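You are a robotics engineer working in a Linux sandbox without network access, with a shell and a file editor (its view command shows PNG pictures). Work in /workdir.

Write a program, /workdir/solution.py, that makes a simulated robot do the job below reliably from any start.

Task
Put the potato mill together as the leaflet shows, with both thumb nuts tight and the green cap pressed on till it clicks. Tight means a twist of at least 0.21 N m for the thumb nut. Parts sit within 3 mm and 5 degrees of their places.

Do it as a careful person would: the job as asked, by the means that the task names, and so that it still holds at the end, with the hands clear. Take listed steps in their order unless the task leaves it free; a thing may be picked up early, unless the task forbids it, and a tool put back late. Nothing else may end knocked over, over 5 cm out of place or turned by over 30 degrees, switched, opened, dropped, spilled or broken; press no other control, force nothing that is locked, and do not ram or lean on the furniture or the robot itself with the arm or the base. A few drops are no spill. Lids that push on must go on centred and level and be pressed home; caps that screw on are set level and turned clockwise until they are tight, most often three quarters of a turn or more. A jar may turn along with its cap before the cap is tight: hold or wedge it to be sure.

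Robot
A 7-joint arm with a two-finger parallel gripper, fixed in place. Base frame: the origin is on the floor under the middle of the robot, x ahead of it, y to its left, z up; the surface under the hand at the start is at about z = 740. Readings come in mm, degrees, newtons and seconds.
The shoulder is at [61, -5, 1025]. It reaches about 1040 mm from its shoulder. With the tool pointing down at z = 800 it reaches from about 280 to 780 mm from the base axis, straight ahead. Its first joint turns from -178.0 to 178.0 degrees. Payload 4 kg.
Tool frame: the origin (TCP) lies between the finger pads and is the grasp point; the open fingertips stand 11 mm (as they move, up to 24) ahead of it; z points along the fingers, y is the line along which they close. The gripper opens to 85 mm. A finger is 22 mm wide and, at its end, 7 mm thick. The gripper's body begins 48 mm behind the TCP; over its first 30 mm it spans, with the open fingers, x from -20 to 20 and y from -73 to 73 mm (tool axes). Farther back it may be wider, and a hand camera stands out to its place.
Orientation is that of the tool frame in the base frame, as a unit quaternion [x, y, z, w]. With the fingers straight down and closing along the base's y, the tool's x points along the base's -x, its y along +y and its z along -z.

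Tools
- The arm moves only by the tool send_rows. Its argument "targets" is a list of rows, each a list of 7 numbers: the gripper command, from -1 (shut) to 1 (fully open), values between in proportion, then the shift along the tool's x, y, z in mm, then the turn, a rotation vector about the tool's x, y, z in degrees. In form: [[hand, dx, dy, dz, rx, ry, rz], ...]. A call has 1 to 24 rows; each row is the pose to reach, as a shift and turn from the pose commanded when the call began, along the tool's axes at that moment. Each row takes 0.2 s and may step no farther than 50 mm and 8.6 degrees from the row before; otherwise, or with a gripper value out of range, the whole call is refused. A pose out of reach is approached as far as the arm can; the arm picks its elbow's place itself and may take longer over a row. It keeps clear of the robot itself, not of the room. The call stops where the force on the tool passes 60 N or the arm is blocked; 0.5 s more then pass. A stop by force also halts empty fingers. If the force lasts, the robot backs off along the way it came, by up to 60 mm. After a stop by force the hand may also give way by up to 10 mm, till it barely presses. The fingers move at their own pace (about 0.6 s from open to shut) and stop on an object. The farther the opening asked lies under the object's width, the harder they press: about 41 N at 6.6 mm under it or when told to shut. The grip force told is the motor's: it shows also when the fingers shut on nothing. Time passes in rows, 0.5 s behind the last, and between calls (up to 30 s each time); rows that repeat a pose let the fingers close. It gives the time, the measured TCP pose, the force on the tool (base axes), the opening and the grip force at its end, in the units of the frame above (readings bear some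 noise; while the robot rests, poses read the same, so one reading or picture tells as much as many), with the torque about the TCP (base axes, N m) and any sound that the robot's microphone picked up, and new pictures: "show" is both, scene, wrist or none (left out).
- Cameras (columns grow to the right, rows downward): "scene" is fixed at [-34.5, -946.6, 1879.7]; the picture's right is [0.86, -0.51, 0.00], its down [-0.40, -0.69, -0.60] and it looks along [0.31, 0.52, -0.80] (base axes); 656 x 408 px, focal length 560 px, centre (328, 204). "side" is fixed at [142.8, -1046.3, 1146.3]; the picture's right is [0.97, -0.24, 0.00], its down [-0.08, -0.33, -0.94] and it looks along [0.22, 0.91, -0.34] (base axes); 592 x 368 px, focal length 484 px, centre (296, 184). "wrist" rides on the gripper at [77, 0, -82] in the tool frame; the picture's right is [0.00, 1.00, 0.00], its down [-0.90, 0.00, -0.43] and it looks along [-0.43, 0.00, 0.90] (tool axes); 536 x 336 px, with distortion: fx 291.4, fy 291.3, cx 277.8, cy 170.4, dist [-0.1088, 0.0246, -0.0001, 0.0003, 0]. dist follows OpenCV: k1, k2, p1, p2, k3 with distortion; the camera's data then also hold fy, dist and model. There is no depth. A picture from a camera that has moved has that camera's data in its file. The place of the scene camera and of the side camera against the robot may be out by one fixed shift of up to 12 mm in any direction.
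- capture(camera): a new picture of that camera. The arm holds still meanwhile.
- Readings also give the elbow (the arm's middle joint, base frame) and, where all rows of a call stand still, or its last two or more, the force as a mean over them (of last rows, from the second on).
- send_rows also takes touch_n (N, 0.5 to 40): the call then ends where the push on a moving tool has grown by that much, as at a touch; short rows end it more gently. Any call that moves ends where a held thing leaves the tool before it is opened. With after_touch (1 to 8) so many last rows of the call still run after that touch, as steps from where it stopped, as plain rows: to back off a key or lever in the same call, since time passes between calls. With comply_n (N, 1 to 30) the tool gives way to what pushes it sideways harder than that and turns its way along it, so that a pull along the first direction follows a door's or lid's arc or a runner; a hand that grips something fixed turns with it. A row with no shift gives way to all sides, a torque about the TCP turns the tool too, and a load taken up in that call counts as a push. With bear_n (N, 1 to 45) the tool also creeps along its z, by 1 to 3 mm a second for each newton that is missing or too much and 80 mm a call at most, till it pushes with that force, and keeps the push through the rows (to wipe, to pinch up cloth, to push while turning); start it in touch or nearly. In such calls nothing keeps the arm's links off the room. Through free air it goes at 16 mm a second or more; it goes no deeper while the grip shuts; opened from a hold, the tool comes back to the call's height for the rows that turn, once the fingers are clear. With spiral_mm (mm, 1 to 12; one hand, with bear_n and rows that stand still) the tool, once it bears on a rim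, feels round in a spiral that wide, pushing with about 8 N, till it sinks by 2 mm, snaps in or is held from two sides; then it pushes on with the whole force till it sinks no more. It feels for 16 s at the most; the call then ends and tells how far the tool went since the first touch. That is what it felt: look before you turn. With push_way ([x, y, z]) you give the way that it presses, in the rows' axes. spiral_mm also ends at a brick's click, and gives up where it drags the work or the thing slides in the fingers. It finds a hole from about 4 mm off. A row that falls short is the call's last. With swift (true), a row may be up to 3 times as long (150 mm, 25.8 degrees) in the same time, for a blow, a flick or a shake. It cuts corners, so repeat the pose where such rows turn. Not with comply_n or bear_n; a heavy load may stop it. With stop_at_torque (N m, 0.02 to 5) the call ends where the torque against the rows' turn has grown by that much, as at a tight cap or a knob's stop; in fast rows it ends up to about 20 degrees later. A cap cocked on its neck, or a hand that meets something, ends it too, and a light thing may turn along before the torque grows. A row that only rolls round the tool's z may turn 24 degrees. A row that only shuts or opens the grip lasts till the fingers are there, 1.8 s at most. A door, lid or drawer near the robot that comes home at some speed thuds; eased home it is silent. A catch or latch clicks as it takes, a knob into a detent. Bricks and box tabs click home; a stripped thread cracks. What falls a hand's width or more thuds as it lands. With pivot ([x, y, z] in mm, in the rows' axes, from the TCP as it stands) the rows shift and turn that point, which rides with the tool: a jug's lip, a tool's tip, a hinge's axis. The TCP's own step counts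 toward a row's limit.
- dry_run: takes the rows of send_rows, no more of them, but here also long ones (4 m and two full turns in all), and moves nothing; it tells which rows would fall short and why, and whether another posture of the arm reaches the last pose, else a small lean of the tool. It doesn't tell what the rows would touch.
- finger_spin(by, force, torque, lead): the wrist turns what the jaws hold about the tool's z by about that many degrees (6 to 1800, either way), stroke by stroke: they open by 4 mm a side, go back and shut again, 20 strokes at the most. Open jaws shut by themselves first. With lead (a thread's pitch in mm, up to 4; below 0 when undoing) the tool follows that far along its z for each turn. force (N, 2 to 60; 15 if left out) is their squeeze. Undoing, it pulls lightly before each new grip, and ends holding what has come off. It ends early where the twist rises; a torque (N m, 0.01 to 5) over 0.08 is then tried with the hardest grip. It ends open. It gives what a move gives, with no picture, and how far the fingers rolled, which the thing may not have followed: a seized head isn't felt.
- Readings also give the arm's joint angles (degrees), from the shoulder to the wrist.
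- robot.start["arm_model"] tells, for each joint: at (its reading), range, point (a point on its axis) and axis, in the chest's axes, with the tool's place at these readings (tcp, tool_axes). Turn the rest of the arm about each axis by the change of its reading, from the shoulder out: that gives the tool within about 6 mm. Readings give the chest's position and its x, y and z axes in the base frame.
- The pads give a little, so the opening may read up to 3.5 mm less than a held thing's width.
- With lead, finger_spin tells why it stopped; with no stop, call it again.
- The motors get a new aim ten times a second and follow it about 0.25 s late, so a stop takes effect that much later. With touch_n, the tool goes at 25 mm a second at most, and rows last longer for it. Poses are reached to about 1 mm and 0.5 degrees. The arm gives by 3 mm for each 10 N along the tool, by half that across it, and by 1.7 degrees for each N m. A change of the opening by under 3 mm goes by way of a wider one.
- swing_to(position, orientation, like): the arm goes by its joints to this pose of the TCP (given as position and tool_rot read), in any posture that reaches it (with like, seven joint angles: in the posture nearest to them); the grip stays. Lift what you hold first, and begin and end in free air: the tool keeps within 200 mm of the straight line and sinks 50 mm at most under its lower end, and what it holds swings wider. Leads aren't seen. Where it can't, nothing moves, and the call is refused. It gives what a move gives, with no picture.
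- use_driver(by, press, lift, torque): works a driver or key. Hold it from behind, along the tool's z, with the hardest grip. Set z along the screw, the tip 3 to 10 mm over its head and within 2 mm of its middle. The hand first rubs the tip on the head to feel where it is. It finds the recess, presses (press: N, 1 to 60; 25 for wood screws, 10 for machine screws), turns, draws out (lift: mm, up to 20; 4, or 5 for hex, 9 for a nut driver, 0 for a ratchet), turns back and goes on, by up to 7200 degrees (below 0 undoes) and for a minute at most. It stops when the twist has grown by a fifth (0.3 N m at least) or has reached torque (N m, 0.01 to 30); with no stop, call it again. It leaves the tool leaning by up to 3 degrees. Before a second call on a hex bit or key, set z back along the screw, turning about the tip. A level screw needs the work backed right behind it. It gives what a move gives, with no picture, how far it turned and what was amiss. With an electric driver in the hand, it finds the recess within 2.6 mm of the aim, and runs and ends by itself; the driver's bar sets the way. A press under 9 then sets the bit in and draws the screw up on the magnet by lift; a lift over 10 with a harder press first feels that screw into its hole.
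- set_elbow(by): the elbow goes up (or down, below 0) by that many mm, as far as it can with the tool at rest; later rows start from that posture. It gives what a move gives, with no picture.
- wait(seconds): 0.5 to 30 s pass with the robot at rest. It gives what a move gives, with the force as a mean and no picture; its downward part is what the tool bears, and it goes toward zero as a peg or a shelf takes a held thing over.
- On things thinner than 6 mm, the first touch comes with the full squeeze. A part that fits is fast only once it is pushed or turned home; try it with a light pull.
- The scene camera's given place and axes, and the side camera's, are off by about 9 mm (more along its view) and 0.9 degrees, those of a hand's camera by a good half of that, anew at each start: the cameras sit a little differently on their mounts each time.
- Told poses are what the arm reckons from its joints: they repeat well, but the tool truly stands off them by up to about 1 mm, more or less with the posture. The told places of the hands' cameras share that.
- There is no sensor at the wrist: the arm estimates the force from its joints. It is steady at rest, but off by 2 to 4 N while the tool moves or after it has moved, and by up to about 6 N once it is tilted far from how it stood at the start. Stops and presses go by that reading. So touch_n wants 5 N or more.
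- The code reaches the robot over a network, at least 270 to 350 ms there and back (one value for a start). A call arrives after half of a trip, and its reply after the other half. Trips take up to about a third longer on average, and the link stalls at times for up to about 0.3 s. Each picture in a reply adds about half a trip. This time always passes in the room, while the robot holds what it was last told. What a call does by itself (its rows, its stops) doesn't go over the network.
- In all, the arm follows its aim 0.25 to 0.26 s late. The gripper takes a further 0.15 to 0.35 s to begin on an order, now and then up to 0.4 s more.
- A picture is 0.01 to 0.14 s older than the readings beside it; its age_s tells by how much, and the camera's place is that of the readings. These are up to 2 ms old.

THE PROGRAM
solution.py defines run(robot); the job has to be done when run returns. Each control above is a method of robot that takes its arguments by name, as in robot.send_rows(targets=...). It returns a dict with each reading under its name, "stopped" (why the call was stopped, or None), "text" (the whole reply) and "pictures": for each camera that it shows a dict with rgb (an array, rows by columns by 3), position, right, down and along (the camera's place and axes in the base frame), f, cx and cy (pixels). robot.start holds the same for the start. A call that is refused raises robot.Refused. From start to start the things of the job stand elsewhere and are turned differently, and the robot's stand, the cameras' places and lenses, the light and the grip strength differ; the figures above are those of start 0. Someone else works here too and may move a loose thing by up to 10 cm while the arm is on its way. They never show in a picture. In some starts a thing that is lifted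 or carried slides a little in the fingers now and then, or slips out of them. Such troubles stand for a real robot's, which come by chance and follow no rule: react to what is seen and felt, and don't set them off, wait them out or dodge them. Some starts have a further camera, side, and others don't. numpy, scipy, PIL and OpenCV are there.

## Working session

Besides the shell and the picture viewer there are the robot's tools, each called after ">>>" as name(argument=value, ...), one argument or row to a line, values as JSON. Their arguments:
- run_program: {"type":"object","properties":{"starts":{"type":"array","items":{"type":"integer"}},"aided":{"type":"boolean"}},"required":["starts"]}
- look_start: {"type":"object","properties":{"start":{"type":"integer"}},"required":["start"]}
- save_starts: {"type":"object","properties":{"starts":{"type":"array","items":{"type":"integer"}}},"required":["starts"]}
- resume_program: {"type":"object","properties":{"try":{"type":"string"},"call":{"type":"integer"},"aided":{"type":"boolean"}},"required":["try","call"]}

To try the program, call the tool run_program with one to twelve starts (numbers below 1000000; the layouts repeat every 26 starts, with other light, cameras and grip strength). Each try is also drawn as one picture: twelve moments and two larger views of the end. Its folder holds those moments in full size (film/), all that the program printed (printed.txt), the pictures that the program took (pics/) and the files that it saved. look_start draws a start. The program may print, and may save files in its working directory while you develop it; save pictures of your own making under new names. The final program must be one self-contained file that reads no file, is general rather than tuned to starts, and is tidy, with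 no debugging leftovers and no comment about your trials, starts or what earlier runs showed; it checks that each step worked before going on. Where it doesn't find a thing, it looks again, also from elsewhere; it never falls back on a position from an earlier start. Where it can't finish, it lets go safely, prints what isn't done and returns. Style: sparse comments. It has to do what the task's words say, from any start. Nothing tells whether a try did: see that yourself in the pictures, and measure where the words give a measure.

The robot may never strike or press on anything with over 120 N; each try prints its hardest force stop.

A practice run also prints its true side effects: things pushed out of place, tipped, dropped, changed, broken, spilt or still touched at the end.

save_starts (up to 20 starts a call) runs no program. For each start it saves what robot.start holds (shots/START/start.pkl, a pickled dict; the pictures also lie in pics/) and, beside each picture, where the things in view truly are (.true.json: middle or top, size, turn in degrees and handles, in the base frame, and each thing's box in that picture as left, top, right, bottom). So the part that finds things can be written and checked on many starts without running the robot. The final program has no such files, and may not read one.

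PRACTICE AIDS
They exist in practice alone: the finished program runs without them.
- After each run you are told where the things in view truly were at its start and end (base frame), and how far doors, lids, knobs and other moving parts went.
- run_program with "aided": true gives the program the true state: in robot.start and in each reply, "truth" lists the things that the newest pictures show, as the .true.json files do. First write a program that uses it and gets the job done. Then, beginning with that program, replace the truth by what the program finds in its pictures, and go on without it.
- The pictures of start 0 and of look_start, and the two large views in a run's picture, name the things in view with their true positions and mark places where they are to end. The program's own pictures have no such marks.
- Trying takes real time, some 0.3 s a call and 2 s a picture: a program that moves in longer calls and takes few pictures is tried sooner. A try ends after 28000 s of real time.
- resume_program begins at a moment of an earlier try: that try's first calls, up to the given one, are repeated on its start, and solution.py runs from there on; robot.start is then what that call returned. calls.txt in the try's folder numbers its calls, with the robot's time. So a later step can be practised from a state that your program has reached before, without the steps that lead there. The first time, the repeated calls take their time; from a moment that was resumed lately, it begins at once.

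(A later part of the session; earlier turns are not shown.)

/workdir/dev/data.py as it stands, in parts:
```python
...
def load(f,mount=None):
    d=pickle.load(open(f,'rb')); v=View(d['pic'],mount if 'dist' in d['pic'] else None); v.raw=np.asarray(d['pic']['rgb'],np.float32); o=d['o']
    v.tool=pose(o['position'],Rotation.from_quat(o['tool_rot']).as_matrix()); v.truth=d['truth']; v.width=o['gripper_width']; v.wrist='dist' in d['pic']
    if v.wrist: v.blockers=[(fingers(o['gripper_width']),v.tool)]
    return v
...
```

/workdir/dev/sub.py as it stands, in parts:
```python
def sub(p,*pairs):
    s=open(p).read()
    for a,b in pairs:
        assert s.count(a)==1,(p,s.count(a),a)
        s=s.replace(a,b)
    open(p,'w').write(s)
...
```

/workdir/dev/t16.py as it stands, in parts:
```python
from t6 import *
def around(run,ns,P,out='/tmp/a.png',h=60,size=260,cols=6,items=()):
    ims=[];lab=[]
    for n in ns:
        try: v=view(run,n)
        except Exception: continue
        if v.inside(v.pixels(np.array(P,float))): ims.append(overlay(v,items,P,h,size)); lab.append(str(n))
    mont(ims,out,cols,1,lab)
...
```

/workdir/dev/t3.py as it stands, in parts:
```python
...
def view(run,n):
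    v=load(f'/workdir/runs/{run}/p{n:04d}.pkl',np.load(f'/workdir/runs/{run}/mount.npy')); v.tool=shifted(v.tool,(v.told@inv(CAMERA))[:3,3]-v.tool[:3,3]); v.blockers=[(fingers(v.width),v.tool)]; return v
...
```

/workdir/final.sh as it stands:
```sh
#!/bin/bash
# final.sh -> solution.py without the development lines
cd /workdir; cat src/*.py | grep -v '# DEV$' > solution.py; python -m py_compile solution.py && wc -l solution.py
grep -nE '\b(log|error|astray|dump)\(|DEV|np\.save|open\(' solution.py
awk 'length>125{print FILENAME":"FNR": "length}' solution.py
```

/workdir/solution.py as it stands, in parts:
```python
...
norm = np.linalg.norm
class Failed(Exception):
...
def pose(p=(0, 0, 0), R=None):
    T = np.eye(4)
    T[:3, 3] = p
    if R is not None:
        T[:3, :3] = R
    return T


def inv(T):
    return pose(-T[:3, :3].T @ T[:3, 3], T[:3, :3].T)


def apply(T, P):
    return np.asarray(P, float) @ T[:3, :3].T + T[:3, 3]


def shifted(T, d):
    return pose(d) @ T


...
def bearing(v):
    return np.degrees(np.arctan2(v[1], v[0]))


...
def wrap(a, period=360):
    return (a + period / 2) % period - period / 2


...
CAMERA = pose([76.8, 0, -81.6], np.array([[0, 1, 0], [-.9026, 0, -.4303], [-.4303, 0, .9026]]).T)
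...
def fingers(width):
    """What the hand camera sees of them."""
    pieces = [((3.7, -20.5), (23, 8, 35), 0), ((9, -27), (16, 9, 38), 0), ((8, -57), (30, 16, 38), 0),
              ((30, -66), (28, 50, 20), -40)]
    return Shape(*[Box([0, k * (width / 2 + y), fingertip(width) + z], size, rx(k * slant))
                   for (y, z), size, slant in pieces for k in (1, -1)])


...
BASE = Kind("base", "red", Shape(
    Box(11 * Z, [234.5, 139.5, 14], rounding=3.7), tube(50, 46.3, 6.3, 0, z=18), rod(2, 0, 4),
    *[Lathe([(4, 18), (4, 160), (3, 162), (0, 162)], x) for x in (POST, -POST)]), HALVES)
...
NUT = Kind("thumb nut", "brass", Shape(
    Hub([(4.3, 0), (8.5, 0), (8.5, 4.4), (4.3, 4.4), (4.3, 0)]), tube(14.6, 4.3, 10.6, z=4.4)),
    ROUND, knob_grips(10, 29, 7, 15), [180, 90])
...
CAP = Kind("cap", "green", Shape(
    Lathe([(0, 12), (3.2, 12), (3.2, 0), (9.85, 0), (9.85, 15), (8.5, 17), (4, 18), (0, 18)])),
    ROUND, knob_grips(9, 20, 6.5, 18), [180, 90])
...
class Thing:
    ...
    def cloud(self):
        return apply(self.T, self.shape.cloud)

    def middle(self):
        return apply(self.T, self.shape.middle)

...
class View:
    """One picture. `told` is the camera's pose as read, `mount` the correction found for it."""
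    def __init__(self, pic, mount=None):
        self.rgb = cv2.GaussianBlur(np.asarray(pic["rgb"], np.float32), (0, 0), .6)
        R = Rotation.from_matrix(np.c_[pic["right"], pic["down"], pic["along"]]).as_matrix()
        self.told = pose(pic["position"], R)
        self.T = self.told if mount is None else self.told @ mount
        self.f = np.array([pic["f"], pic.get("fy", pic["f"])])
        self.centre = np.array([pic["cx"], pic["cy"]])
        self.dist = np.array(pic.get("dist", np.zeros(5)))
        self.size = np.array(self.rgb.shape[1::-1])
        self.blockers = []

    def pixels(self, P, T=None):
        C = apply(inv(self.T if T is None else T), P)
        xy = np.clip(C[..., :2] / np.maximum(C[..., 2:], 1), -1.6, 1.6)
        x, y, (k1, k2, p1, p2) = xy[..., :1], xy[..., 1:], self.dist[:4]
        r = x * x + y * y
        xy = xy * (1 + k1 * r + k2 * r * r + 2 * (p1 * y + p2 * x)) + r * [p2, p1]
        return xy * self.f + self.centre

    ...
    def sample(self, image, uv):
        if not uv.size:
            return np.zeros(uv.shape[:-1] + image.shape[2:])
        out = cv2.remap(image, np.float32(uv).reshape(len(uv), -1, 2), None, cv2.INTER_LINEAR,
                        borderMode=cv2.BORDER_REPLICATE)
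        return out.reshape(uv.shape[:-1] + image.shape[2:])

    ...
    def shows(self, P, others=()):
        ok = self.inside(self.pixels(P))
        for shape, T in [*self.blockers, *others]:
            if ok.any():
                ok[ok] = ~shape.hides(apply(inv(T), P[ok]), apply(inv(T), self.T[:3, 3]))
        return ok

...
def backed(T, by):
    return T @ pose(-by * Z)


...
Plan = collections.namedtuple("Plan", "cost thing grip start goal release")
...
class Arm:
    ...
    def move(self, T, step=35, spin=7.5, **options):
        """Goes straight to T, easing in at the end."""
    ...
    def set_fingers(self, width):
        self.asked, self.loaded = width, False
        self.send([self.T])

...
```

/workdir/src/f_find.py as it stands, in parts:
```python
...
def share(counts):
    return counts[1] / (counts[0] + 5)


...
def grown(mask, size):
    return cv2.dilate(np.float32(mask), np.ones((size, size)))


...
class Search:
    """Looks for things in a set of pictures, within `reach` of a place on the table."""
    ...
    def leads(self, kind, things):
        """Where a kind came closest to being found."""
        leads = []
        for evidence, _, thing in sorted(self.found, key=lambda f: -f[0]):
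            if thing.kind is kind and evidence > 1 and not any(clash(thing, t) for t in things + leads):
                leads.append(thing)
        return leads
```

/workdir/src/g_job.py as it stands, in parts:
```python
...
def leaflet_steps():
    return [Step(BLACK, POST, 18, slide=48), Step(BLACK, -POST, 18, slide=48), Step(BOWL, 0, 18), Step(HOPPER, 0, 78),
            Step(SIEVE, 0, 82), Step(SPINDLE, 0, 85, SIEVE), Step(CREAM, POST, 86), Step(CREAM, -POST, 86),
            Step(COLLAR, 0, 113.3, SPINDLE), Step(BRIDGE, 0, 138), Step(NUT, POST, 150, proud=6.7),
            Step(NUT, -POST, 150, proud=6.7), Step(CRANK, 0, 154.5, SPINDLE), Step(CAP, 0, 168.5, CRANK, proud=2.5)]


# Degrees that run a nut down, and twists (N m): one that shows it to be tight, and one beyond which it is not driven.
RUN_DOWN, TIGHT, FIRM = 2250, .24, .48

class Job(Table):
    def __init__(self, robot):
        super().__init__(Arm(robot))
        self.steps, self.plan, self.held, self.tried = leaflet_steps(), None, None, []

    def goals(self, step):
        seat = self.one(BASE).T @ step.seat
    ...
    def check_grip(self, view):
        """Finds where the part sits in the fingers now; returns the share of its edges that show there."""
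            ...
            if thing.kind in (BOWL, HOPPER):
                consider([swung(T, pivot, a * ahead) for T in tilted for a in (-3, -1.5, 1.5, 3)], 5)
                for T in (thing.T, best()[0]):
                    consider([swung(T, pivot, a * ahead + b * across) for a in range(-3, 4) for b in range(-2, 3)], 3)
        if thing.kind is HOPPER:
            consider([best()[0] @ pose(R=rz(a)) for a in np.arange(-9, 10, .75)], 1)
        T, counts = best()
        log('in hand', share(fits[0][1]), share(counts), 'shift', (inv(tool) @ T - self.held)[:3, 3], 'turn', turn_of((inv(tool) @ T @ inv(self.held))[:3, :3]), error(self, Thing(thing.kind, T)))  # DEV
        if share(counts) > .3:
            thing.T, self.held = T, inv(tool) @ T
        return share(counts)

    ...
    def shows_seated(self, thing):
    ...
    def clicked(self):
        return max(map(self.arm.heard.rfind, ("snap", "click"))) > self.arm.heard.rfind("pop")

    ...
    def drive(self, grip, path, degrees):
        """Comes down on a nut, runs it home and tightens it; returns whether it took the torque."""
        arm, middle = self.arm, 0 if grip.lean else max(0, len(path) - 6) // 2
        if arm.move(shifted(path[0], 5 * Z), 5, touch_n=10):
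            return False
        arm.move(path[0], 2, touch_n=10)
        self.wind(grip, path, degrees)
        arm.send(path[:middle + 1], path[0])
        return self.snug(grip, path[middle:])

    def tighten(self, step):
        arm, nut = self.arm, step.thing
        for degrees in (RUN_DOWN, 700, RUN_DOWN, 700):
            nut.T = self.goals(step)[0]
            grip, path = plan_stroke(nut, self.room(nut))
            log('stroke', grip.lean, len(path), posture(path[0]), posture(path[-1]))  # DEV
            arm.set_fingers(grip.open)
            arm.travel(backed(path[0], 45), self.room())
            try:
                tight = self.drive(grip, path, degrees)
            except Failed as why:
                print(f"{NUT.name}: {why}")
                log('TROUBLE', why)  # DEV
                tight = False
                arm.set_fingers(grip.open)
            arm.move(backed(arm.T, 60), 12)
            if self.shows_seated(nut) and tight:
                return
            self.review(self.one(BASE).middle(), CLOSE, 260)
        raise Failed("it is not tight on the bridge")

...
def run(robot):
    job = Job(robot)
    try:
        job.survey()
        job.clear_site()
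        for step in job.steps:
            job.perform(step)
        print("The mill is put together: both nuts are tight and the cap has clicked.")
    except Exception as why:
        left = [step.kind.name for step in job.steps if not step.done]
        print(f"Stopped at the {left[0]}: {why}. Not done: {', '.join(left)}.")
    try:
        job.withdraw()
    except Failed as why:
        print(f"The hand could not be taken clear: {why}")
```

```bash
cd /workdir; python - <<'EOF'
import sys; sys.path.insert(0,'dev')
from sub import sub
sub('src/g_job.py',
("RUN_DOWN, TIGHT, FIRM = 2250, .24, .48","RUN_DOWN, TIGHT, FIRM = 2250, .22, .48"),
("""        self.steps, self.plan, self.held, self.tried = leaflet_steps(), None, None, []
""","""        self.steps, self.plan, self.held, self.tried = leaflet_steps(), None, None, []
        self.confirmed = True
"""),
("""        if share(counts) > .3:
            thing.T, self.held = T, inv(tool) @ T
""","""        if thing.kind is CAP and not shows_colour(view, Thing(CAP, T)):  # The pads' edges can pass for its own.
            return 0
        if share(counts) > .3:
            thing.T, self.held = T, inv(tool) @ T
"""),
("""        if arm.move(shifted(path[0], 5 * Z), 5, touch_n=10):
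            return False
""","""        if arm.move(shifted(path[0], 5 * Z), 5, touch_n=10):
            raise Failed("the fingers met something")
"""),
("""        arm, nut = self.arm, step.thing
        for degrees in""","""        arm, nut, rounds = self.arm, step.thing, 0
        for degrees in"""),
("""                tight = False
                arm.set_fingers(grip.open)
            arm.move(backed(arm.T, 60), 12)
            if self.shows_seated(nut) and tight:
                return
""","""                tight = None
                arm.set_fingers(grip.open)
            arm.move(backed(arm.T, 60), 12)
            if tight is not None and self.shows_seated(nut):
                rounds += 1
                if tight or rounds == 2:  # It is home, and as tight as the fingers can get it.
                    self.confirmed &= tight
                    return
"""),
("""        print("The mill is put together: both nuts are tight and the cap has clicked.")
""","""        print("The mill is put together and the cap has clicked.", "Both nuts are tight." if job.confirmed else
              "The fingers slip on a thumb nut before the full twist is read, so it may not be tight enough.")
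"""))
sub('src/f_find.py',
("""                leads.append(thing)
        return leads
""","""                leads.append(thing)
        return leads


def shows_colour(view, thing):
    P = thing.cloud()
    tinted = grown(Search([view], thing.middle(), 0).tinted(view, thing.kind), 3)
    seen = view.sample(tinted, view.pixels(P[view.shows(P)]))
    return seen.sum() >= .4 * len(seen)
"""))
EOF
./final.sh; awk 'length>120' solution.py | wc -l; diff solution_029.py solution.py; cat > dev/t21.py <<'EOF'
import json,types
exec(open('solution.py').read())
for run,ns in (('029_start64',(585,613,615,620)),):
  for n in ns:
    p=json.load(open(f'runs/{run}/pics/{n}_wrist.json')); p['rgb']=cv2.imread(f'runs/{run}/pics/{n}_wrist.png')[...,::-1]
    v=View(p); T=v.told@inv(CAMERA); v.blockers=[(fingers(19),T)]
    j=Job.__new__(Job); j.things=[]; j.arm=types.SimpleNamespace(T=T); g=CAP.grips[0]; j.held=inv(g.T); j.plan=Plan(0,Thing(CAP,pose()),g,None,None,0)
    print(n,j.check_grip(v))
import glob,os
for r in sorted(glob.glob('runs/029_start*')):
    ns=sorted(int(f.split('_')[0]) for f in os.listdir(r+'/pics') if f.endswith('wrist.png'))[-3:]; out=[]
    for n in ns:
        p=json.load(open(f'{r}/pics/{n:03d}_wrist.json')); p['rgb']=cv2.imread(f'{r}/pics/{n:03d}_wrist.png')[...,::-1]
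        v=View(p); T=v.told@inv(CAMERA); v.blockers=[(fingers(19),T)]
        out.append(bool(shows_colour(v,Thing(CAP,T@inv(CAP.grips[0].T)))))
    print(r,out)
print(shows_colour(v,Thing(CAP,pose([0,0,5000]))))
# tighten's control flow
for script in ([True],[False,True],[False,False],[None,False,None,False],[None]*4):
    j=Job.__new__(Job); j.confirmed=True; it=iter(script); A=types.SimpleNamespace(T=pose(),set_fingers=lambda w:0,travel=lambda *a:0,move=lambda *a:0); j.arm=A
    def drive(*a):
        x=next(it)
        if x is None: raise Failed('x')
        return x
    j.drive=drive; j.goals=lambda s:[pose()]; j.room=lambda *a:0; j.shows_seated=lambda n:True; j.review=lambda *a:0; j.one=lambda k:Thing(BASE,pose())
    plan_stroke=lambda *a:(NUT.grips[0],[pose()])
    try: j.tighten(types.SimpleNamespace(thing=Thing(NUT,pose()))); print(script,j.confirmed)
    except Failed as e: print(script,e)
EOF
python dev/t21.py 2>&1 | grep -v 'thumb nut: x'
```

```text
1974 solution.py
961:            raise error(f"the arm was stopped: {stopped}")
1110:        logs = {v: np.log(blurred(v.rgb, .6) + 4) @ np.float32([[0, 1, 0], [1, -1, 1], [0, 0, -1]]) for v in views}
0
1307a1308,1314
> def shows_colour(view, thing):
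>     P = thing.cloud()
>     tinted = grown(Search([view], thing.middle(), 0).tinted(view, thing.kind), 3)
>     seen = view.sample(tinted, view.pixels(P[view.shows(P)]))
>     return seen.sum() >= .4 * len(seen)
> 
> 
1461c1468
< RUN_DOWN, TIGHT, FIRM = 2250, .24, .48
---
> RUN_DOWN, TIGHT, FIRM = 2250, .22, .48
1467a1475
>         self.confirmed = True
1607a1616,1617
>         if thing.kind is CAP and not shows_colour(view, Thing(CAP, T)):  # The pads' edges can pass for its own.
>             return 0
1897c1907
<             return False
---
>             raise Failed("the fingers met something")
1904c1914
<         arm, nut = self.arm, step.thing
---
>         arm, nut, rounds = self.arm, step.thing, 0
1914c1924
<                 tight = False
---
>                 tight = None
1917,1918c1927,1931
<             if self.shows_seated(nut) and tight:
<                 return
---
>             if tight is not None and self.shows_seated(nut):
>                 rounds += 1
>                 if tight or rounds == 2:  # It is home, and as tight as the fingers can get it.
>                     self.confirmed &= tight
>                     return
1953c1966,1967
<         print("The mill is put together: both nuts are tight and the cap has clicked.")
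---
>         print("The mill is put together and the cap has clicked.", "Both nuts are tight." if job.confirmed else
>               "The fingers slip on a thumb nut before the full twist is read, so it may not be tight enough.")
585 0.5
613 0
615 0
620 0
runs/029_start64 [False, False, False]
runs/029_start65 [False, True, True]
runs/029_start66 [False, True, True]
runs/029_start67 [False, True, True]
runs/029_start68 [False, True, True]
runs/029_start69 [False, True, True]
runs/029_start70 [False, True, True]
runs/029_start71 [False, True, True]
runs/029_start72 [False, True, True]
runs/029_start73 [False, True, True]
runs/029_start74 [False, True, True]
runs/029_start75 [False, False, False]
True
[True] True
[False, True] True
[False, False] False
[None, False, None, False] False
[None, None, None, None] it is not tight on the bridge
```

```bash
cd /workdir; cp -r src src_031; cp solution.py solution_031.py
```

```text
(no output)
```

>>> run_program(
  starts=[76,77,78,79,80,81,82,83,84,85],
)

```text
start 76: the program ran to its end; ended at 1154 s after 489 calls; force stops 0; side effects: none; picture: runs/031_start76/film.png
truly, at the start (base frame, mm): mill base middle [109.0, 506.0, 821.0], turned -60.0 degrees; catch bowl middle [-141.0, 295.0, 766.0], turned 97.0 degrees; mill hopper middle [-226.0, 465.0, 766.0], turned 2.0 degrees; sieve disc middle [297.0, 335.0, 749.0], turned 3.0 degrees; paddle spindle middle [376.0, 616.0, 788.0], turned 173.0 degrees; brass collar middle [392.0, 368.0, 752.0], turned 77.0 degrees; black sleeve middle [435.0, 255.0, 770.0], turned 127.0 degrees; cream sleeve middle [196.0, 291.0, 766.0], turned -29.0 degrees; black sleeve middle [509.0, 283.0, 770.0], turned -66.0 degrees; cream sleeve middle [500.0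, 446.0, 766.0], turned 147.0 degrees; bridge bar middle [51.0, 304.0, 746.0], turned -4.0 degrees; mill crank middle [381.0, 424.0, 765.0], turned -8.0 degrees; thumb nut middle [428.0, 314.0, 747.0], turned -180.0 degrees; thumb nut middle [525.0, 371.0, 747.0], turned -172.0 degrees; end cap middle [-141.0, 585.0, 749.0], turned 162.0 degrees; parts stand middle [365.0, 527.0, 756.0], turned 0.0 degrees
truly, at the end (base frame, mm): mill base middle [108.0, 505.0, 821.0], turned -60.0 degrees; catch bowl middle [109.0, 506.0, 784.0], turned 82.0 degrees; mill hopper middle [108.0, 505.0, 844.0], turned -60.0 degrees; sieve disc middle [108.0, 506.0, 831.0], turned 49.0 degrees; paddle spindle middle [108.0, 505.0, 872.0], turned 120.0 degrees; brass collar middle [108.0, 505.0, 865.0], turned 136.0 degrees; black sleeve middle [61.0, 586.0, 788.0], turned -166.0 degrees; cream sleeve middle [155.0, 423.0, 852.0], turned 16.0 degrees; black sleeve middle [155.0, 423.0, 788.0], turned -71.0 degrees; cream sleeve middle [62.0, 586.0, 852.0], turned 175.0 degrees; bridge bar middle [109.0, 505.0, 884.0], turned -60.0 degrees; mill crank middle [107.0, 506.0, 919.0], turned 120.0 degrees; thumb nut middle [61.0, 586.0, 897.0], turned -152.0 degrees; thumb nut middle [155.0, 424.0, 897.0], turned -170.0 degrees; end cap middle [108.0, 505.0, 918.0], turned 147.0 degrees; leaflet middle [74.0, 762.0, 873.0], turned 1.0 degrees
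The mill is put together and the cap has clicked. Both nuts are tight.

start 77: the program ran to its end; ended at 1046 s after 442 calls; force stops 0; side effects: none; picture: runs/031_start77/film.png
truly, at the start (base frame, mm): mill base middle [142.0, 507.0, 821.0], turned 9.0 degrees; catch bowl middle [-166.0, 355.0, 766.0], turned -100.0 degrees; mill hopper middle [-155.0, 540.0, 766.0], turned 10.0 degrees; sieve disc middle [327.0, 316.0, 749.0], turned -24.0 degrees; paddle spindle middle [486.0, 690.0, 788.0], turned 32.0 degrees; brass collar middle [215.0, 308.0, 752.0], turned -17.0 degrees; black sleeve middle [551.0, 383.0, 770.0], turned 50.0 degrees; cream sleeve middle [194.0, 635.0, 766.0], turned 87.0 degrees; black sleeve middle [402.0, 651.0, 770.0], turned -38.0 degrees; cream sleeve middle [240.0, 382.0, 766.0], turned 8.0 degrees; bridge bar middle [60.0, 338.0, 746.0], turned 4.0 degrees; mill crank middle [493.0, 272.0, 765.0], turned 173.0 degrees; thumb nut middle [483.0, 382.0, 747.0], turned -49.0 degrees; thumb nut middle [360.0, 428.0, 747.0], turned -10.0 degrees; end cap middle [16.0, 284.0, 749.0], turned 161.0 degrees; leaflet middle [145.0, 759.0, 873.0], turned 0.0 degrees
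truly, at the end (base frame, mm): mill base middle [142.0, 507.0, 821.0], turned 9.0 degrees; catch bowl middle [143.0, 506.0, 784.0], turned 164.0 degrees; mill hopper middle [142.0, 507.0, 844.0], turned 9.0 degrees; sieve disc middle [143.0, 508.0, 831.0], turned 32.0 degrees; paddle spindle middle [142.0, 507.0, 872.0], turned 11.0 degrees; brass collar middle [142.0, 507.0, 865.0], turned -21.0 degrees; black sleeve middle [234.0, 521.0, 788.0], turned 46.0 degrees; cream sleeve middle [49.0, 493.0, 852.0], turned 83.0 degrees; black sleeve middle [49.0, 492.0, 788.0], turned 8.0 degrees; cream sleeve middle [234.0, 522.0, 852.0], turned -44.0 degrees; bridge bar middle [142.0, 507.0, 884.0], turned -171.0 degrees; mill crank middle [140.0, 508.0, 919.0], turned -169.0 degrees; thumb nut middle [234.0, 522.0, 897.0], turned -97.0 degrees; thumb nut middle [49.0, 492.0, 897.0], turned -110.0 degrees; end cap middle [141.0, 507.0, 918.0], turned 170.0 degrees; leaflet middle [145.0, 759.0, 873.0], turned 0.0 degrees
The mill is put together and the cap has clicked. Both nuts are tight.

start 78: the program ran to its end; ended at 1309 s after 522 calls; force stops 0; side effects: none; picture: runs/031_start78/film.png
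truly, at the start (base frame, mm): mill base middle [440.0, -166.0, 821.0], turned -85.0 degrees; catch bowl middle [285.0, 186.0, 766.0], turned -26.0 degrees; mill hopper middle [505.0, 189.0, 766.0], turned -161.0 degrees; sieve disc middle [246.0, -359.0, 749.0], turned 101.0 degrees; paddle spindle middle [222.0, -105.0, 788.0], turned 72.0 degrees; brass collar middle [418.0, -561.0, 752.0], turned -116.0 degrees; black sleeve middle [570.0, -433.0, 770.0], turned -127.0 degrees; cream sleeve middle [572.0, -205.0, 766.0], turned -85.0 degrees; black sleeve middle [331.0, -244.0, 770.0], turned -90.0 degrees; cream sleeve middle [555.0, -277.0, 766.0], turned 80.0 degrees; bridge bar middle [279.0, -95.0, 746.0], turned -89.0 degrees; mill crank middle [313.0, -484.0, 765.0], turned -156.0 degrees; thumb nut middle [339.0, -552.0, 747.0], turned -86.0 degrees; thumb nut middle [588.0, -518.0, 747.0], turned 164.0 degrees; end cap middle [375.0, -381.0, 749.0], turned 49.0 degrees
truly, at the end (base frame, mm): mill base middle [440.0, -166.0, 821.0], turned -85.0 degrees; catch bowl middle [440.0, -165.0, 784.0], turned -49.0 degrees; mill hopper middle [440.0, -165.0, 844.0], turned 95.0 degrees; sieve disc middle [440.0, -166.0, 831.0], turned 164.0 degrees; paddle spindle middle [440.0, -165.0, 872.0], turned 95.0 degrees; brass collar middle [440.0, -165.0, 865.0], turned -95.0 degrees; black sleeve middle [448.0, -259.0, 788.0], turned -110.0 degrees; cream sleeve middle [448.0, -259.0, 852.0], turned -94.0 degrees; black sleeve middle [432.0, -72.0, 788.0], turned -51.0 degrees; cream sleeve middle [432.0, -72.0, 852.0], turned 28.0 degrees; bridge bar middle [440.0, -165.0, 884.0], turned -85.0 degrees; mill crank middle [441.0, -163.0, 919.0], turned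 95.0 degrees; thumb nut middle [432.0, -72.0, 897.0], turned -104.0 degrees; thumb nut middle [448.0, -259.0, 897.0], turned 71.0 degrees; end cap middle [440.0, -164.0, 918.0], turned 72.0 degrees; leaflet middle [709.0, -143.0, 873.0], turned -88.0 degrees
The mill is put together and the cap has clicked. Both nuts are tight.

start 79: the program ran to its end; ended at 1059 s after 469 calls; force stops 0; side effects: none; picture: runs/031_start79/film.png
truly, at the start (base frame, mm): mill base middle [55.0, 479.0, 821.0], turned -21.0 degrees; catch bowl middle [-178.0, 339.0, 766.0], turned -93.0 degrees; mill hopper middle [-252.0, 534.0, 766.0], turned -24.0 degrees; sieve disc middle [307.0, 342.0, 749.0], turned -4.0 degrees; paddle spindle middle [147.0, 306.0, 799.0], turned -82.0 degrees; brass collar middle [236.0, 534.0, 752.0], turned 71.0 degrees; black sleeve middle [228.0, 319.0, 770.0], turned -84.0 degrees; cream sleeve middle [439.0, 372.0, 766.0], turned -124.0 degrees; black sleeve middle [395.0, 310.0, 770.0], turned -165.0 degrees; cream sleeve middle [481.0, 531.0, 776.0], turned 54.0 degrees; bridge bar middle [89.0, 308.0, 746.0], turned 1.0 degrees; mill crank middle [393.0, 439.0, 765.0], turned 4.0 degrees; thumb nut middle [520.0, 338.0, 747.0], turned 104.0 degrees; thumb nut middle [496.0, 421.0, 747.0], turned -5.0 degrees; end cap middle [-88.0, 293.0, 749.0], turned 179.0 degrees; leaflet middle [120.0, 753.0, 873.0], turned 3.0 degrees
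truly, at the end (base frame, mm): mill base middle [55.0, 478.0, 821.0], turned -21.0 degrees; catch bowl middle [55.0, 478.0, 784.0], turned -92.0 degrees; mill hopper middle [54.0, 477.0, 844.0], turned -21.0 degrees; sieve disc middle [55.0, 478.0, 831.0], turned 2.0 degrees; paddle spindle middle [55.0, 478.0, 872.0], turned -21.0 degrees; brass collar middle [54.0, 477.0, 865.0], turned 81.0 degrees; black sleeve middle [143.0, 445.0, 788.0], turned -70.0 degrees; cream sleeve middle [-33.0, 511.0, 852.0], turned -23.0 degrees; black sleeve middle [-33.0, 512.0, 788.0], turned -87.0 degrees; cream sleeve middle [143.0, 445.0, 852.0], turned 138.0 degrees; bridge bar middle [55.0, 478.0, 884.0], turned 159.0 degrees; mill crank middle [53.0, 479.0, 919.0], turned 159.0 degrees; thumb nut middle [-33.0, 511.0, 897.0], turned 158.0 degrees; thumb nut middle [143.0, 445.0, 897.0], turned 154.0 degrees; end cap middle [54.0, 478.0, 918.0], turned 174.0 degrees; leaflet middle [120.0, 753.0, 873.0], turned 3.0 degrees
bowl: the grip missed it
sieve disc: it slipped out of the fingers
The mill is put together and the cap has clicked. Both nuts are tight.

start 80: the program ran to its end; ended at 1285 s after 510 calls; force stops 0; side effects: none; picture: runs/031_start80/film.png
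truly, at the start (base frame, mm): mill base middle [565.0, 458.0, 821.0], turned -97.0 degrees; catch bowl middle [384.0, 765.0, 766.0], turned -84.0 degrees; mill hopper middle [572.0, 761.0, 766.0], turned -68.0 degrees; sieve disc middle [370.0, 285.0, 749.0], turned -53.0 degrees; paddle spindle middle [400.0, 556.0, 753.0], turned 177.0 degrees; brass collar middle [594.0, 44.0, 752.0], turned 61.0 degrees; black sleeve middle [820.0, 185.0, 770.0], turned -60.0 degrees; cream sleeve middle [546.0, 123.0, 776.0], turned 139.0 degrees; black sleeve middle [344.0, 81.0, 770.0], turned -15.0 degrees; cream sleeve middle [691.0, 209.0, 766.0], turned -24.0 degrees; bridge bar middle [396.0, 485.0, 746.0], turned -67.0 degrees; mill crank middle [438.0, 132.0, 765.0], turned -128.0 degrees; thumb nut middle [347.0, 128.0, 747.0], turned -106.0 degrees; thumb nut middle [307.0, 37.0, 747.0], turned 7.0 degrees; end cap middle [304.0, 502.0, 749.0], turned 21.0 degrees; parts stand middle [567.0, 196.0, 756.0], turned -92.0 degrees
truly, at the end (base frame, mm): mill base middle [564.0, 458.0, 821.0], turned -97.0 degrees; catch bowl middle [564.0, 459.0, 784.0], turned -134.0 degrees; mill hopper middle [565.0, 458.0, 844.0], turned -97.0 degrees; sieve disc middle [564.0, 458.0, 831.0], turned -31.0 degrees; paddle spindle middle [564.0, 458.0, 872.0], turned 82.0 degrees; brass collar middle [564.0, 458.0, 865.0], turned 127.0 degrees; black sleeve middle [553.0, 364.0, 788.0], turned -52.0 degrees; cream sleeve middle [552.0, 365.0, 852.0], turned -170.0 degrees; black sleeve middle [576.0, 551.0, 788.0], turned 144.0 degrees; cream sleeve middle [576.0, 551.0, 852.0], turned -15.0 degrees; bridge bar middle [565.0, 458.0, 884.0], turned 83.0 degrees; mill crank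 middle [564.0, 456.0, 919.0], turned -97.0 degrees; thumb nut middle [553.0, 364.0, 897.0], turned -57.0 degrees; thumb nut middle [576.0, 551.0, 897.0], turned -108.0 degrees; end cap middle [564.0, 457.0, 918.0], turned 15.0 degrees; leaflet middle [809.0, 455.0, 873.0], turned -90.0 degrees
spindle: it slipped out of the fingers
The mill is put together and the cap has clicked. Both nuts are tight.

start 81: the program ran to its end; ended at 1333 s after 523 calls; force stops 0; side effects: none; picture: runs/031_start81/film.png
truly, at the start (base frame, mm): mill base middle [262.0, 555.0, 821.0], turned -96.0 degrees; catch bowl middle [-82.0, 358.0, 766.0], turned 165.0 degrees; mill hopper middle [-152.0, 588.0, 766.0], turned -178.0 degrees; sieve disc middle [378.0, 352.0, 749.0], turned 59.0 degrees; paddle spindle middle [80.0, 583.0, 788.0], turned -95.0 degrees; brass collar middle [582.0, 415.0, 752.0], turned -33.0 degrees; black sleeve middle [250.0, 375.0, 770.0], turned -157.0 degrees; cream sleeve middle [461.0, 576.0, 776.0], turned 17.0 degrees; black sleeve middle [381.0, 677.0, 770.0], turned -124.0 degrees; cream sleeve middle [512.0, 660.0, 766.0], turned -159.0 degrees; bridge bar middle [113.0, 394.0, 746.0], turned 70.0 degrees; mill crank middle [509.0, 353.0, 765.0], turned 105.0 degrees; thumb nut middle [480.0, 453.0, 747.0], turned -177.0 degrees; thumb nut middle [599.0, 352.0, 747.0], turned 97.0 degrees; end cap middle [27.0, 473.0, 749.0], turned 67.0 degrees
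truly, at the end (base frame, mm): mill base middle [261.0, 555.0, 821.0], turned -96.0 degrees; catch bowl middle [263.0, 555.0, 784.0], turned 113.0 degrees; mill hopper middle [260.0, 555.0, 844.0], turned 84.0 degrees; sieve disc middle [262.0, 556.0, 831.0], turned 84.0 degrees; paddle spindle middle [261.0, 556.0, 872.0], turned -97.0 degrees; brass collar middle [261.0, 556.0, 865.0], turned -24.0 degrees; black sleeve middle [251.0, 462.0, 788.0], turned -133.0 degrees; cream sleeve middle [271.0, 648.0, 852.0], turned -1.0 degrees; black sleeve middle [271.0, 648.0, 788.0], turned -133.0 degrees; cream sleeve middle [251.0, 462.0, 852.0], turned -119.0 degrees; bridge bar middle [261.0, 555.0, 884.0], turned 83.0 degrees; mill crank middle [261.0, 556.0, 919.0], turned 83.0 degrees; thumb nut middle [271.0, 648.0, 897.0], turned 115.0 degrees; thumb nut middle [251.0, 461.0, 897.0], turned 73.0 degrees; end cap middle [261.0, 556.0, 918.0], turned 59.0 degrees; leaflet middle [242.0, 808.0, 873.0], turned 0.0 degrees
The mill is put together and the cap has clicked. Both nuts are tight.

start 82: the program ran to its end; ended at 1149 s after 490 calls; force stops 0; side effects: none; picture: runs/031_start82/film.png
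truly, at the start (base frame, mm): mill base middle [416.0, 333.0, 821.0], turned -39.0 degrees; catch bowl middle [103.0, 405.0, 766.0], turned -58.0 degrees; mill hopper middle [188.0, 597.0, 766.0], turned 137.0 degrees; sieve disc middle [395.0, 115.0, 749.0], turned 143.0 degrees; paddle spindle middle [294.0, 226.0, 799.0], turned -139.0 degrees; brass collar middle [507.0, 117.0, 752.0], turned 128.0 degrees; black sleeve middle [250.0, 336.0, 770.0], turned -63.0 degrees; cream sleeve middle [522.0, 407.0, 766.0], turned 20.0 degrees; black sleeve middle [777.0, 272.0, 770.0], turned -147.0 degrees; cream sleeve middle [612.0, -12.0, 766.0], turned -132.0 degrees; bridge bar middle [262.0, 256.0, 746.0], turned -45.0 degrees; mill crank middle [821.0, 176.0, 765.0], turned -126.0 degrees; thumb nut middle [503.0, -39.0, 747.0], turned -53.0 degrees; thumb nut middle [609.0, 63.0, 747.0], turned -124.0 degrees; end cap middle [360.0, 533.0, 749.0], turned 63.0 degrees
truly, at the end (base frame, mm): mill base middle [416.0, 332.0, 821.0], turned -39.0 degrees; catch bowl middle [416.0, 332.0, 784.0], turned -171.0 degrees; mill hopper middle [415.0, 332.0, 844.0], turned 141.0 degrees; sieve disc middle [416.0, 333.0, 831.0], turned 180.0 degrees; paddle spindle middle [415.0, 333.0, 872.0], turned 141.0 degrees; brass collar middle [415.0, 333.0, 865.0], turned 174.0 degrees; black sleeve middle [343.0, 391.0, 788.0], turned -63.0 degrees; cream sleeve middle [489.0, 273.0, 852.0], turned -3.0 degrees; black sleeve middle [489.0, 273.0, 788.0], turned -98.0 degrees; cream sleeve middle [343.0, 391.0, 852.0], turned -79.0 degrees; bridge bar middle [415.0, 333.0, 884.0], turned 141.0 degrees; mill crank middle [414.0, 335.0, 919.0], turned 141.0 degrees; thumb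 nut middle [343.0, 391.0, 897.0], turned -10.0 degrees; thumb nut middle [489.0, 274.0, 897.0], turned -155.0 degrees; end cap middle [415.0, 334.0, 918.0], turned 25.0 degrees; leaflet middle [598.0, 532.0, 873.0], turned -42.0 degrees
thumb nut: it slipped out of the fingers
The mill is put together and the cap has clicked. Both nuts are tight.

start 83: the program ran to its end; ended at 1684 s after 653 calls; force stops 0; side effects: none; picture: runs/031_start83/film.png
truly, at the start (base frame, mm): mill base middle [142.0, 549.0, 821.0], turned 179.0 degrees; catch bowl middle [-110.0, 440.0, 766.0], turned -9.0 degrees; mill hopper middle [-148.0, 687.0, 766.0], turned -118.0 degrees; sieve disc middle [395.0, 380.0, 749.0], turned 0.0 degrees; paddle spindle middle [299.0, 300.0, 788.0], turned -177.0 degrees; brass collar middle [554.0, 391.0, 752.0], turned -65.0 degrees; black sleeve middle [128.0, 325.0, 770.0], turned -8.0 degrees; cream sleeve middle [342.0, 606.0, 776.0], turned -14.0 degrees; black sleeve middle [476.0, 696.0, 770.0], turned -4.0 degrees; cream sleeve middle [595.0, 433.0, 766.0], turned -173.0 degrees; bridge bar middle [207.0, 407.0, 746.0], turned -15.0 degrees; mill crank middle [440.0, 470.0, 765.0], turned -17.0 degrees; thumb nut middle [485.0, 359.0, 747.0], turned -100.0 degrees; thumb nut middle [560.0, 480.0, 747.0], turned -176.0 degrees; end cap middle [176.0, 653.0, 749.0], turned 158.0 degrees
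truly, at the end (base frame, mm): mill base middle [141.0, 549.0, 821.0], turned 179.0 degrees; catch bowl middle [142.0, 548.0, 784.0], turned -101.0 degrees; mill hopper middle [140.0, 549.0, 844.0], turned 179.0 degrees; sieve disc middle [141.0, 549.0, 831.0], turned 44.0 degrees; paddle spindle middle [140.0, 549.0, 872.0], turned 179.0 degrees; brass collar middle [140.0, 548.0, 865.0], turned -50.0 degrees; black sleeve middle [47.0, 551.0, 788.0], turned 14.0 degrees; cream sleeve middle [47.0, 550.0, 852.0], turned 94.0 degrees; black sleeve middle [235.0, 547.0, 788.0], turned 69.0 degrees; cream sleeve middle [234.0, 547.0, 852.0], turned 126.0 degrees; bridge bar middle [141.0, 549.0, 884.0], turned 179.0 degrees; mill crank middle [139.0, 549.0, 919.0], turned 178.0 degrees; thumb nut middle [47.0, 550.0, 897.0], turned -11.0 degrees; thumb nut middle [235.0, 547.0, 897.0], turned 107.0 degrees; end cap middle [140.0, 549.0, 918.0], turned 143.0 degrees; leaflet middle [201.0, 797.0, 873.0], turned -3.0 degrees
black sleeve: it is not where it was
black sleeve: the grip missed it
black sleeve: the grip missed it
The mill is put together and the cap has clicked. Both nuts are tight.

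start 84: the program ran to its end; ended at 1105 s after 457 calls; force stops 0; side effects: none; picture: runs/031_start84/film.png
truly, at the start (base frame, mm): mill base middle [47.0, 468.0, 821.0], turned -9.0 degrees; catch bowl middle [-192.0, 389.0, 766.0], turned -45.0 degrees; mill hopper middle [-302.0, 601.0, 766.0], turned 9.0 degrees; sieve disc middle [270.0, 305.0, 749.0], turned 40.0 degrees; paddle spindle middle [-23.0, 617.0, 788.0], turned -169.0 degrees; brass collar middle [482.0, 428.0, 752.0], turned 15.0 degrees; black sleeve middle [126.0, 599.0, 770.0], turned -132.0 degrees; cream sleeve middle [-17.0, 349.0, 766.0], turned 157.0 degrees; black sleeve middle [252.0, 499.0, 780.0], turned -114.0 degrees; cream sleeve middle [177.0, 598.0, 766.0], turned -67.0 degrees; bridge bar middle [68.0, 292.0, 746.0], turned 176.0 degrees; mill crank middle [416.0, 339.0, 765.0], turned -179.0 degrees; thumb nut middle [417.0, 273.0, 747.0], turned 40.0 degrees; thumb nut middle [223.0, 414.0, 747.0], turned 117.0 degrees; end cap middle [67.0, 620.0, 749.0], turned -77.0 degrees; leaflet middle [45.0, 759.0, 873.0], turned 0.0 degrees
truly, at the end (base frame, mm): mill base middle [47.0, 468.0, 821.0], turned -8.0 degrees; catch bowl middle [47.0, 467.0, 784.0], turned 8.0 degrees; mill hopper middle [47.0, 468.0, 844.0], turned -9.0 degrees; sieve disc middle [46.0, 468.0, 831.0], turned 60.0 degrees; paddle spindle middle [46.0, 468.0, 872.0], turned 172.0 degrees; brass collar middle [47.0, 468.0, 865.0], turned 41.0 degrees; black sleeve middle [140.0, 454.0, 788.0], turned -65.0 degrees; cream sleeve middle [139.0, 454.0, 852.0], turned -30.0 degrees; black sleeve middle [-46.0, 481.0, 788.0], turned -87.0 degrees; cream sleeve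 middle [-46.0, 481.0, 852.0], turned 14.0 degrees; bridge bar middle [46.0, 467.0, 884.0], turned 172.0 degrees; mill crank middle [48.0, 468.0, 919.0], turned -8.0 degrees; thumb nut middle [-46.0, 481.0, 897.0], turned 77.0 degrees; thumb nut middle [140.0, 454.0, 897.0], turned 77.0 degrees; end cap middle [47.0, 468.0, 918.0], turned -129.0 degrees; leaflet middle [45.0, 759.0, 873.0], turned 0.0 degrees
crank: it slipped out of the fingers
The mill is put together and the cap has clicked. Both nuts are tight.

start 85: the program ran to its end; ended at 1180 s after 511 calls; force stops 0; side effects: none; picture: runs/031_start85/film.png
truly, at the start (base frame, mm): mill base middle [552.0, 346.0, 821.0], turned -45.0 degrees; catch bowl middle [272.0, 451.0, 766.0], turned -165.0 degrees; mill hopper middle [375.0, 606.0, 766.0], turned -53.0 degrees; sieve disc middle [569.0, 110.0, 749.0], turned -154.0 degrees; paddle spindle middle [731.0, 343.0, 788.0], turned -22.0 degrees; brass collar middle [725.0, -79.0, 752.0], turned 134.0 degrees; black sleeve middle [689.0, 130.0, 780.0], turned 52.0 degrees; cream sleeve middle [630.0, 22.0, 766.0], turned 57.0 degrees; black sleeve middle [800.0, 233.0, 770.0], turned -8.0 degrees; cream sleeve middle [665.0, -6.0, 766.0], turned 119.0 degrees; bridge bar middle [441.0, 250.0, 746.0], turned 143.0 degrees; mill crank middle [781.0, 1.0, 765.0], turned -142.0 degrees; thumb nut middle [919.0, 124.0, 747.0], turned 113.0 degrees; thumb nut middle [666.0, 66.0, 747.0], turned 139.0 degrees; end cap middle [361.0, 236.0, 749.0], turned -163.0 degrees; parts stand middle [734.0, 151.0, 756.0], turned -44.0 degrees
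truly, at the end (base frame, mm): mill base middle [551.0, 346.0, 821.0], turned -45.0 degrees; catch bowl middle [551.0, 344.0, 784.0], turned 90.0 degrees; mill hopper middle [551.0, 347.0, 844.0], turned -45.0 degrees; sieve disc middle [552.0, 347.0, 831.0], turned -122.0 degrees; paddle spindle middle [552.0, 347.0, 872.0], turned -47.0 degrees; brass collar middle [552.0, 347.0, 865.0], turned 149.0 degrees; black sleeve middle [484.0, 413.0, 788.0], turned 70.0 degrees; cream sleeve middle [617.0, 280.0, 852.0], turned 29.0 degrees; black sleeve middle [618.0, 280.0, 788.0], turned 22.0 degrees; cream sleeve middle [485.0, 413.0, 852.0], turned 75.0 degrees; bridge bar middle [551.0, 347.0, 884.0], turned 135.0 degrees; mill crank middle [550.0, 348.0, 919.0], turned 133.0 degrees; thumb nut middle [618.0, 280.0, 897.0], turned 41.0 degrees; thumb nut middle [485.0, 413.0, 897.0], turned 81.0 degrees; end cap middle [551.0, 347.0, 918.0], turned -162.0 degrees; leaflet middle [745.0, 540.0, 873.0], turned -45.0 degrees
brass collar: it slipped out of the fingers
thumb nut: it slipped out of the fingers
thumb nut: the grip missed it
The mill is put together and the cap has clicked. Both nuts are tight.
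```

```bash
cd /workdir; cmp solution.py solution_031.py && cmp solution.py runs/031_start76/solution.py && echo same; cat > dev/t22.py <<'EOF'
import json,os
exec(open('solution.py').read())
D={76:([(428,314,-180),(525,371,-172)],[(61,586,-152),(155,424,-170)]),77:([(483,382,-49),(360,428,-10)],[(234,522,-97),(49,492,-110)]),
78:([(339,-552,-86),(588,-518,164)],[(432,-72,-104),(448,-259,71)]),79:([(520,338,104),(496,421,-5)],[(-33,511,158),(143,445,154)]),
80:([(347,128,-106),(307,37,7)],[(553,364,-57),(576,551,-108)]),81:([(480,453,-177),(599,352,97)],[(271,648,115),(251,461,73)]),
82:([(503,-39,-53),(609,63,-124)],[(343,391,-10),(489,274,-155)]),83:([(485,359,-100),(560,480,-176)],[(47,550,-11),(235,547,107)]),
84:([(417,273,40),(223,414,117)],[(-46,481,77),(140,454,77)]),85:([(919,124,113),(666,66,139)],[(618,280,41),(485,413,81)])}
for s,(A,B) in D.items():
    d=f'runs/031_start{s}/pics/'; Ts=[]
    for n in sorted(int(f.split('_')[0]) for f in os.listdir(d) if f.endswith('wrist.json')):
        p=json.load(open(f'{d}{n:03d}_wrist.json')); Ts.append(pose(p['position'],Rotation.from_matrix(np.c_[p['right'],p['down'],p['along']]).as_matrix())@inv(CAMERA))
    out=[]
    for a,b in zip(A,B):
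        I=[i for i,T in enumerate(Ts) if norm((q:=apply(inv(T),[a[0],a[1],750]))[:2])<9 and 30<q[2]<95]
        if not I or norm(Ts[I[-1]+2][:2,3]-b[:2])>20: out.append('regripped'); continue
        R=Ts[I[-1]+2][:3,:3]@Ts[I[-1]][:3,:3].T
        out.append(round(wrap(a[2]+bearing(R[:,0])-b[2])))
    print(s,out)
ims=[]
for s in D:
    im=cv2.imread(f'runs/031_start{s}/film/'+sorted(os.listdir(f'runs/031_start{s}/film'))[-1]); im=cv2.resize(im,(512,320)); cv2.putText(im,str(s),(8,24),0,.8,(0,255,255),2); ims.append(im)
ims+=[ims[0]*0]*2
cv2.imwrite('/tmp/a.png',np.vstack([np.hstack(ims[i:i+3]) for i in range(0,12,3)]))
EOF
python dev/t22.py
```

```text
same
76 [32, 28]
77 [27, 34]
78 [39, 38]
79 [30, 30]
80 [34, 33]
81 [32, 33]
82 [38, 'regripped']
83 [29, 31]
84 [30, 32]
85 [27, 'regripped']
```

View /tmp/a.png

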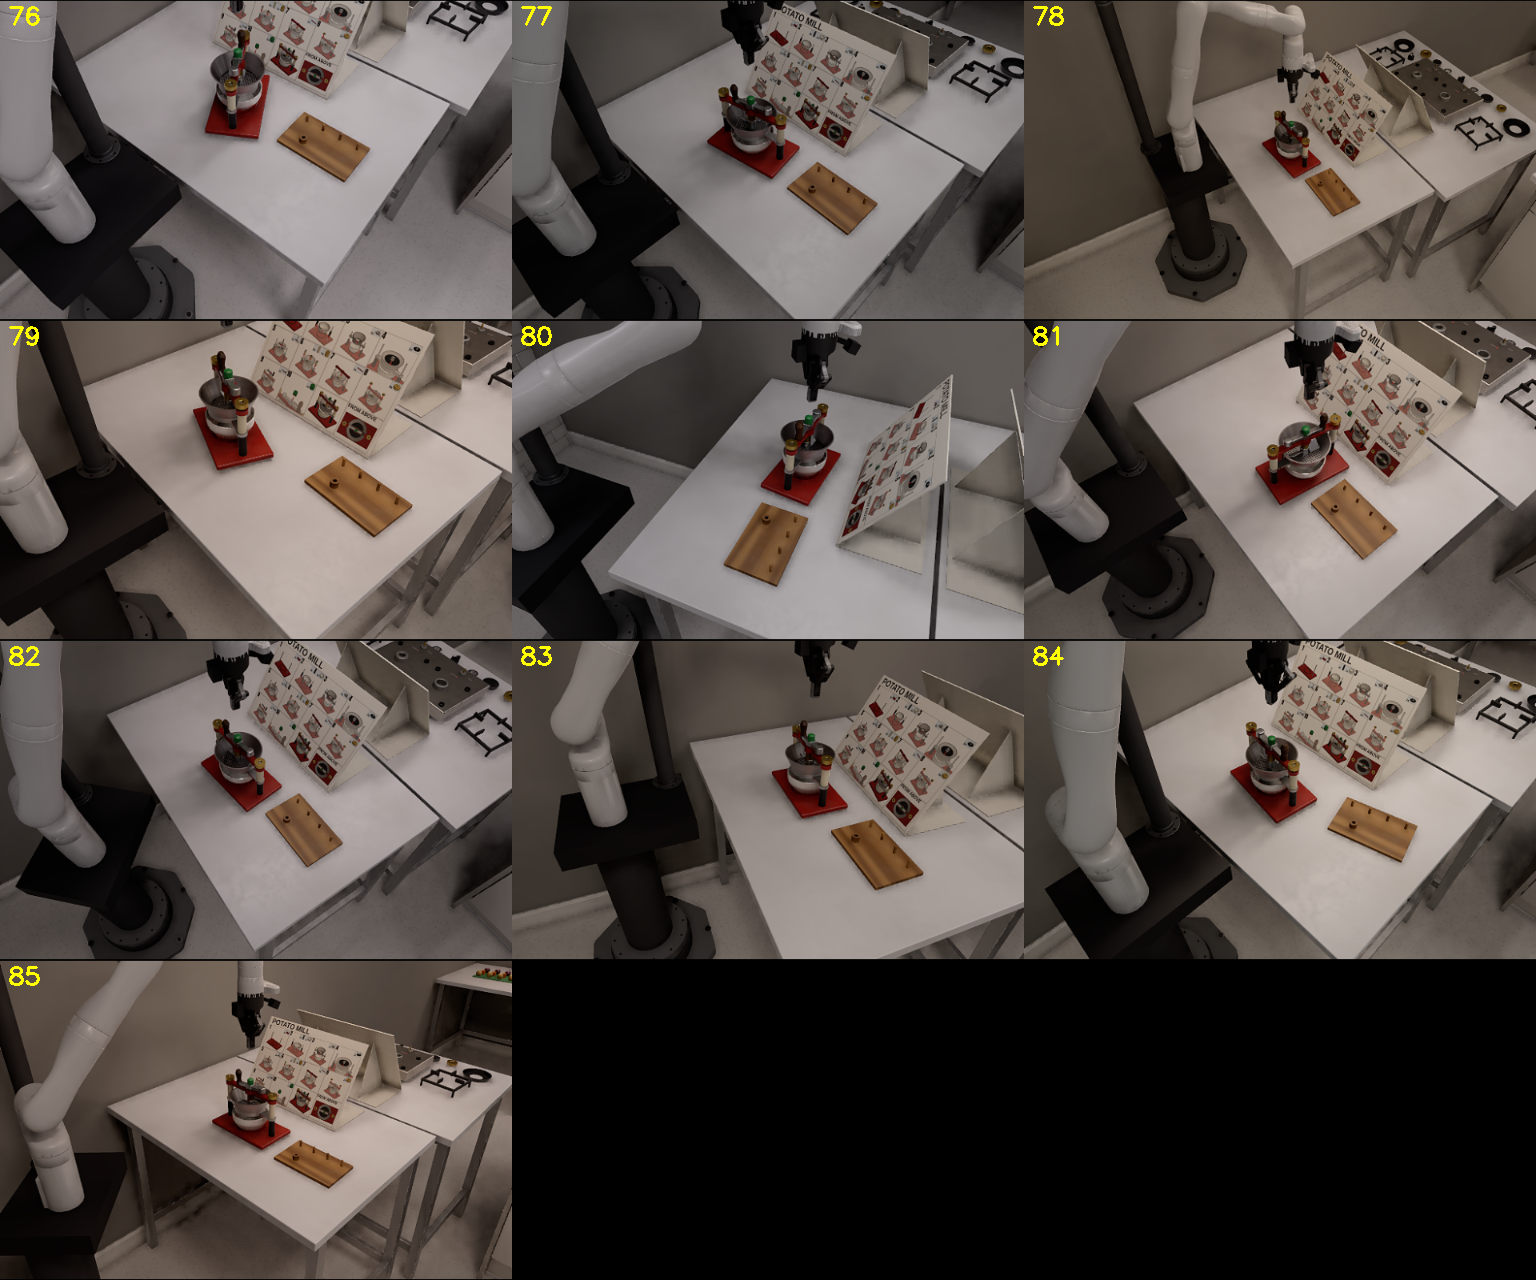

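```bash
cd /workdir; grep -n '#' solution.py | grep -v -- '-----' | cut -c1-170; grep -nE 'import |open\(|truth|pickle|print\(' solution.py | cut -c1-150; cmp solution.py runs/031_start85/solution.py && echo "solution.py is the file that was run"
```

```text
351:# Colour tests on the logs of brightness (l), red over green (a) and green over blue (b), all 0 for the table.
398:    HALVES, rim_grips(64, 45, 24, (45, 60))  # These keep an ear in the camera's view.
435:# The height of the surfaces on which other things can lie.
437:# The radius and height of rims round a plain inside.
975:            self.move(swung(self.T, SHOULDER, -7 * Z))  # Away from the mast.
1247:        # A nut on its head shows an upright one's edges too.
1317:# Kinds in the order in which they are looked for, the plainest first.
1321:# Camera stops round a place: bearing from straight out, distance of the aim and of the eye, height, last joint.
1335:        self.outline, self.surface = TRUNK, None  # Round what is known to be free of walls, and to be table.
1364:        if self.surface is None:  # Later finds may have fallen close to a wall.
1467:# Degrees that run a nut down, and twists (N m): one that shows it to be tight, and one beyond which it is not driven.
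1616:        if thing.kind is CAP and not shows_colour(view, Thing(CAP, T)):  # The pads' edges can pass for its own.
1641:        if views[-1].T[2, 2] > -.55:  # A level view tells little of depth.
1929:                if tight or rounds == 2:  # It is home, and as tight as the fingers can get it.
2:import collections
3:import contextlib
4:import copy
5:import itertools
7:import cv2
8:import numpy as np
9:from scipy import ndimage
10:from scipy.spatial import ConvexHull, KDTree
11:from scipy.spatial.transform import Rotation
1087:def footprint(thing, ground, margin):
1144:                agreed[footprint(t, ground, 3)] = 0
1153:            peaks &= footprint(deck, ground, 9)
1834:            print(f"{plan.thing.kind.name}: {why}")
1923:                print(f"{NUT.name}: {why}")
1966:        print("The mill is put together and the cap has clicked.", "Both nuts are tight." if job.confirmed else
1970:        print(f"Stopped at the {left[0]}: {why}. Not done: {', '.join(left)}.")
1974:        print(f"The hand could not be taken clear: {why}")
solution.py is the file that was run
```

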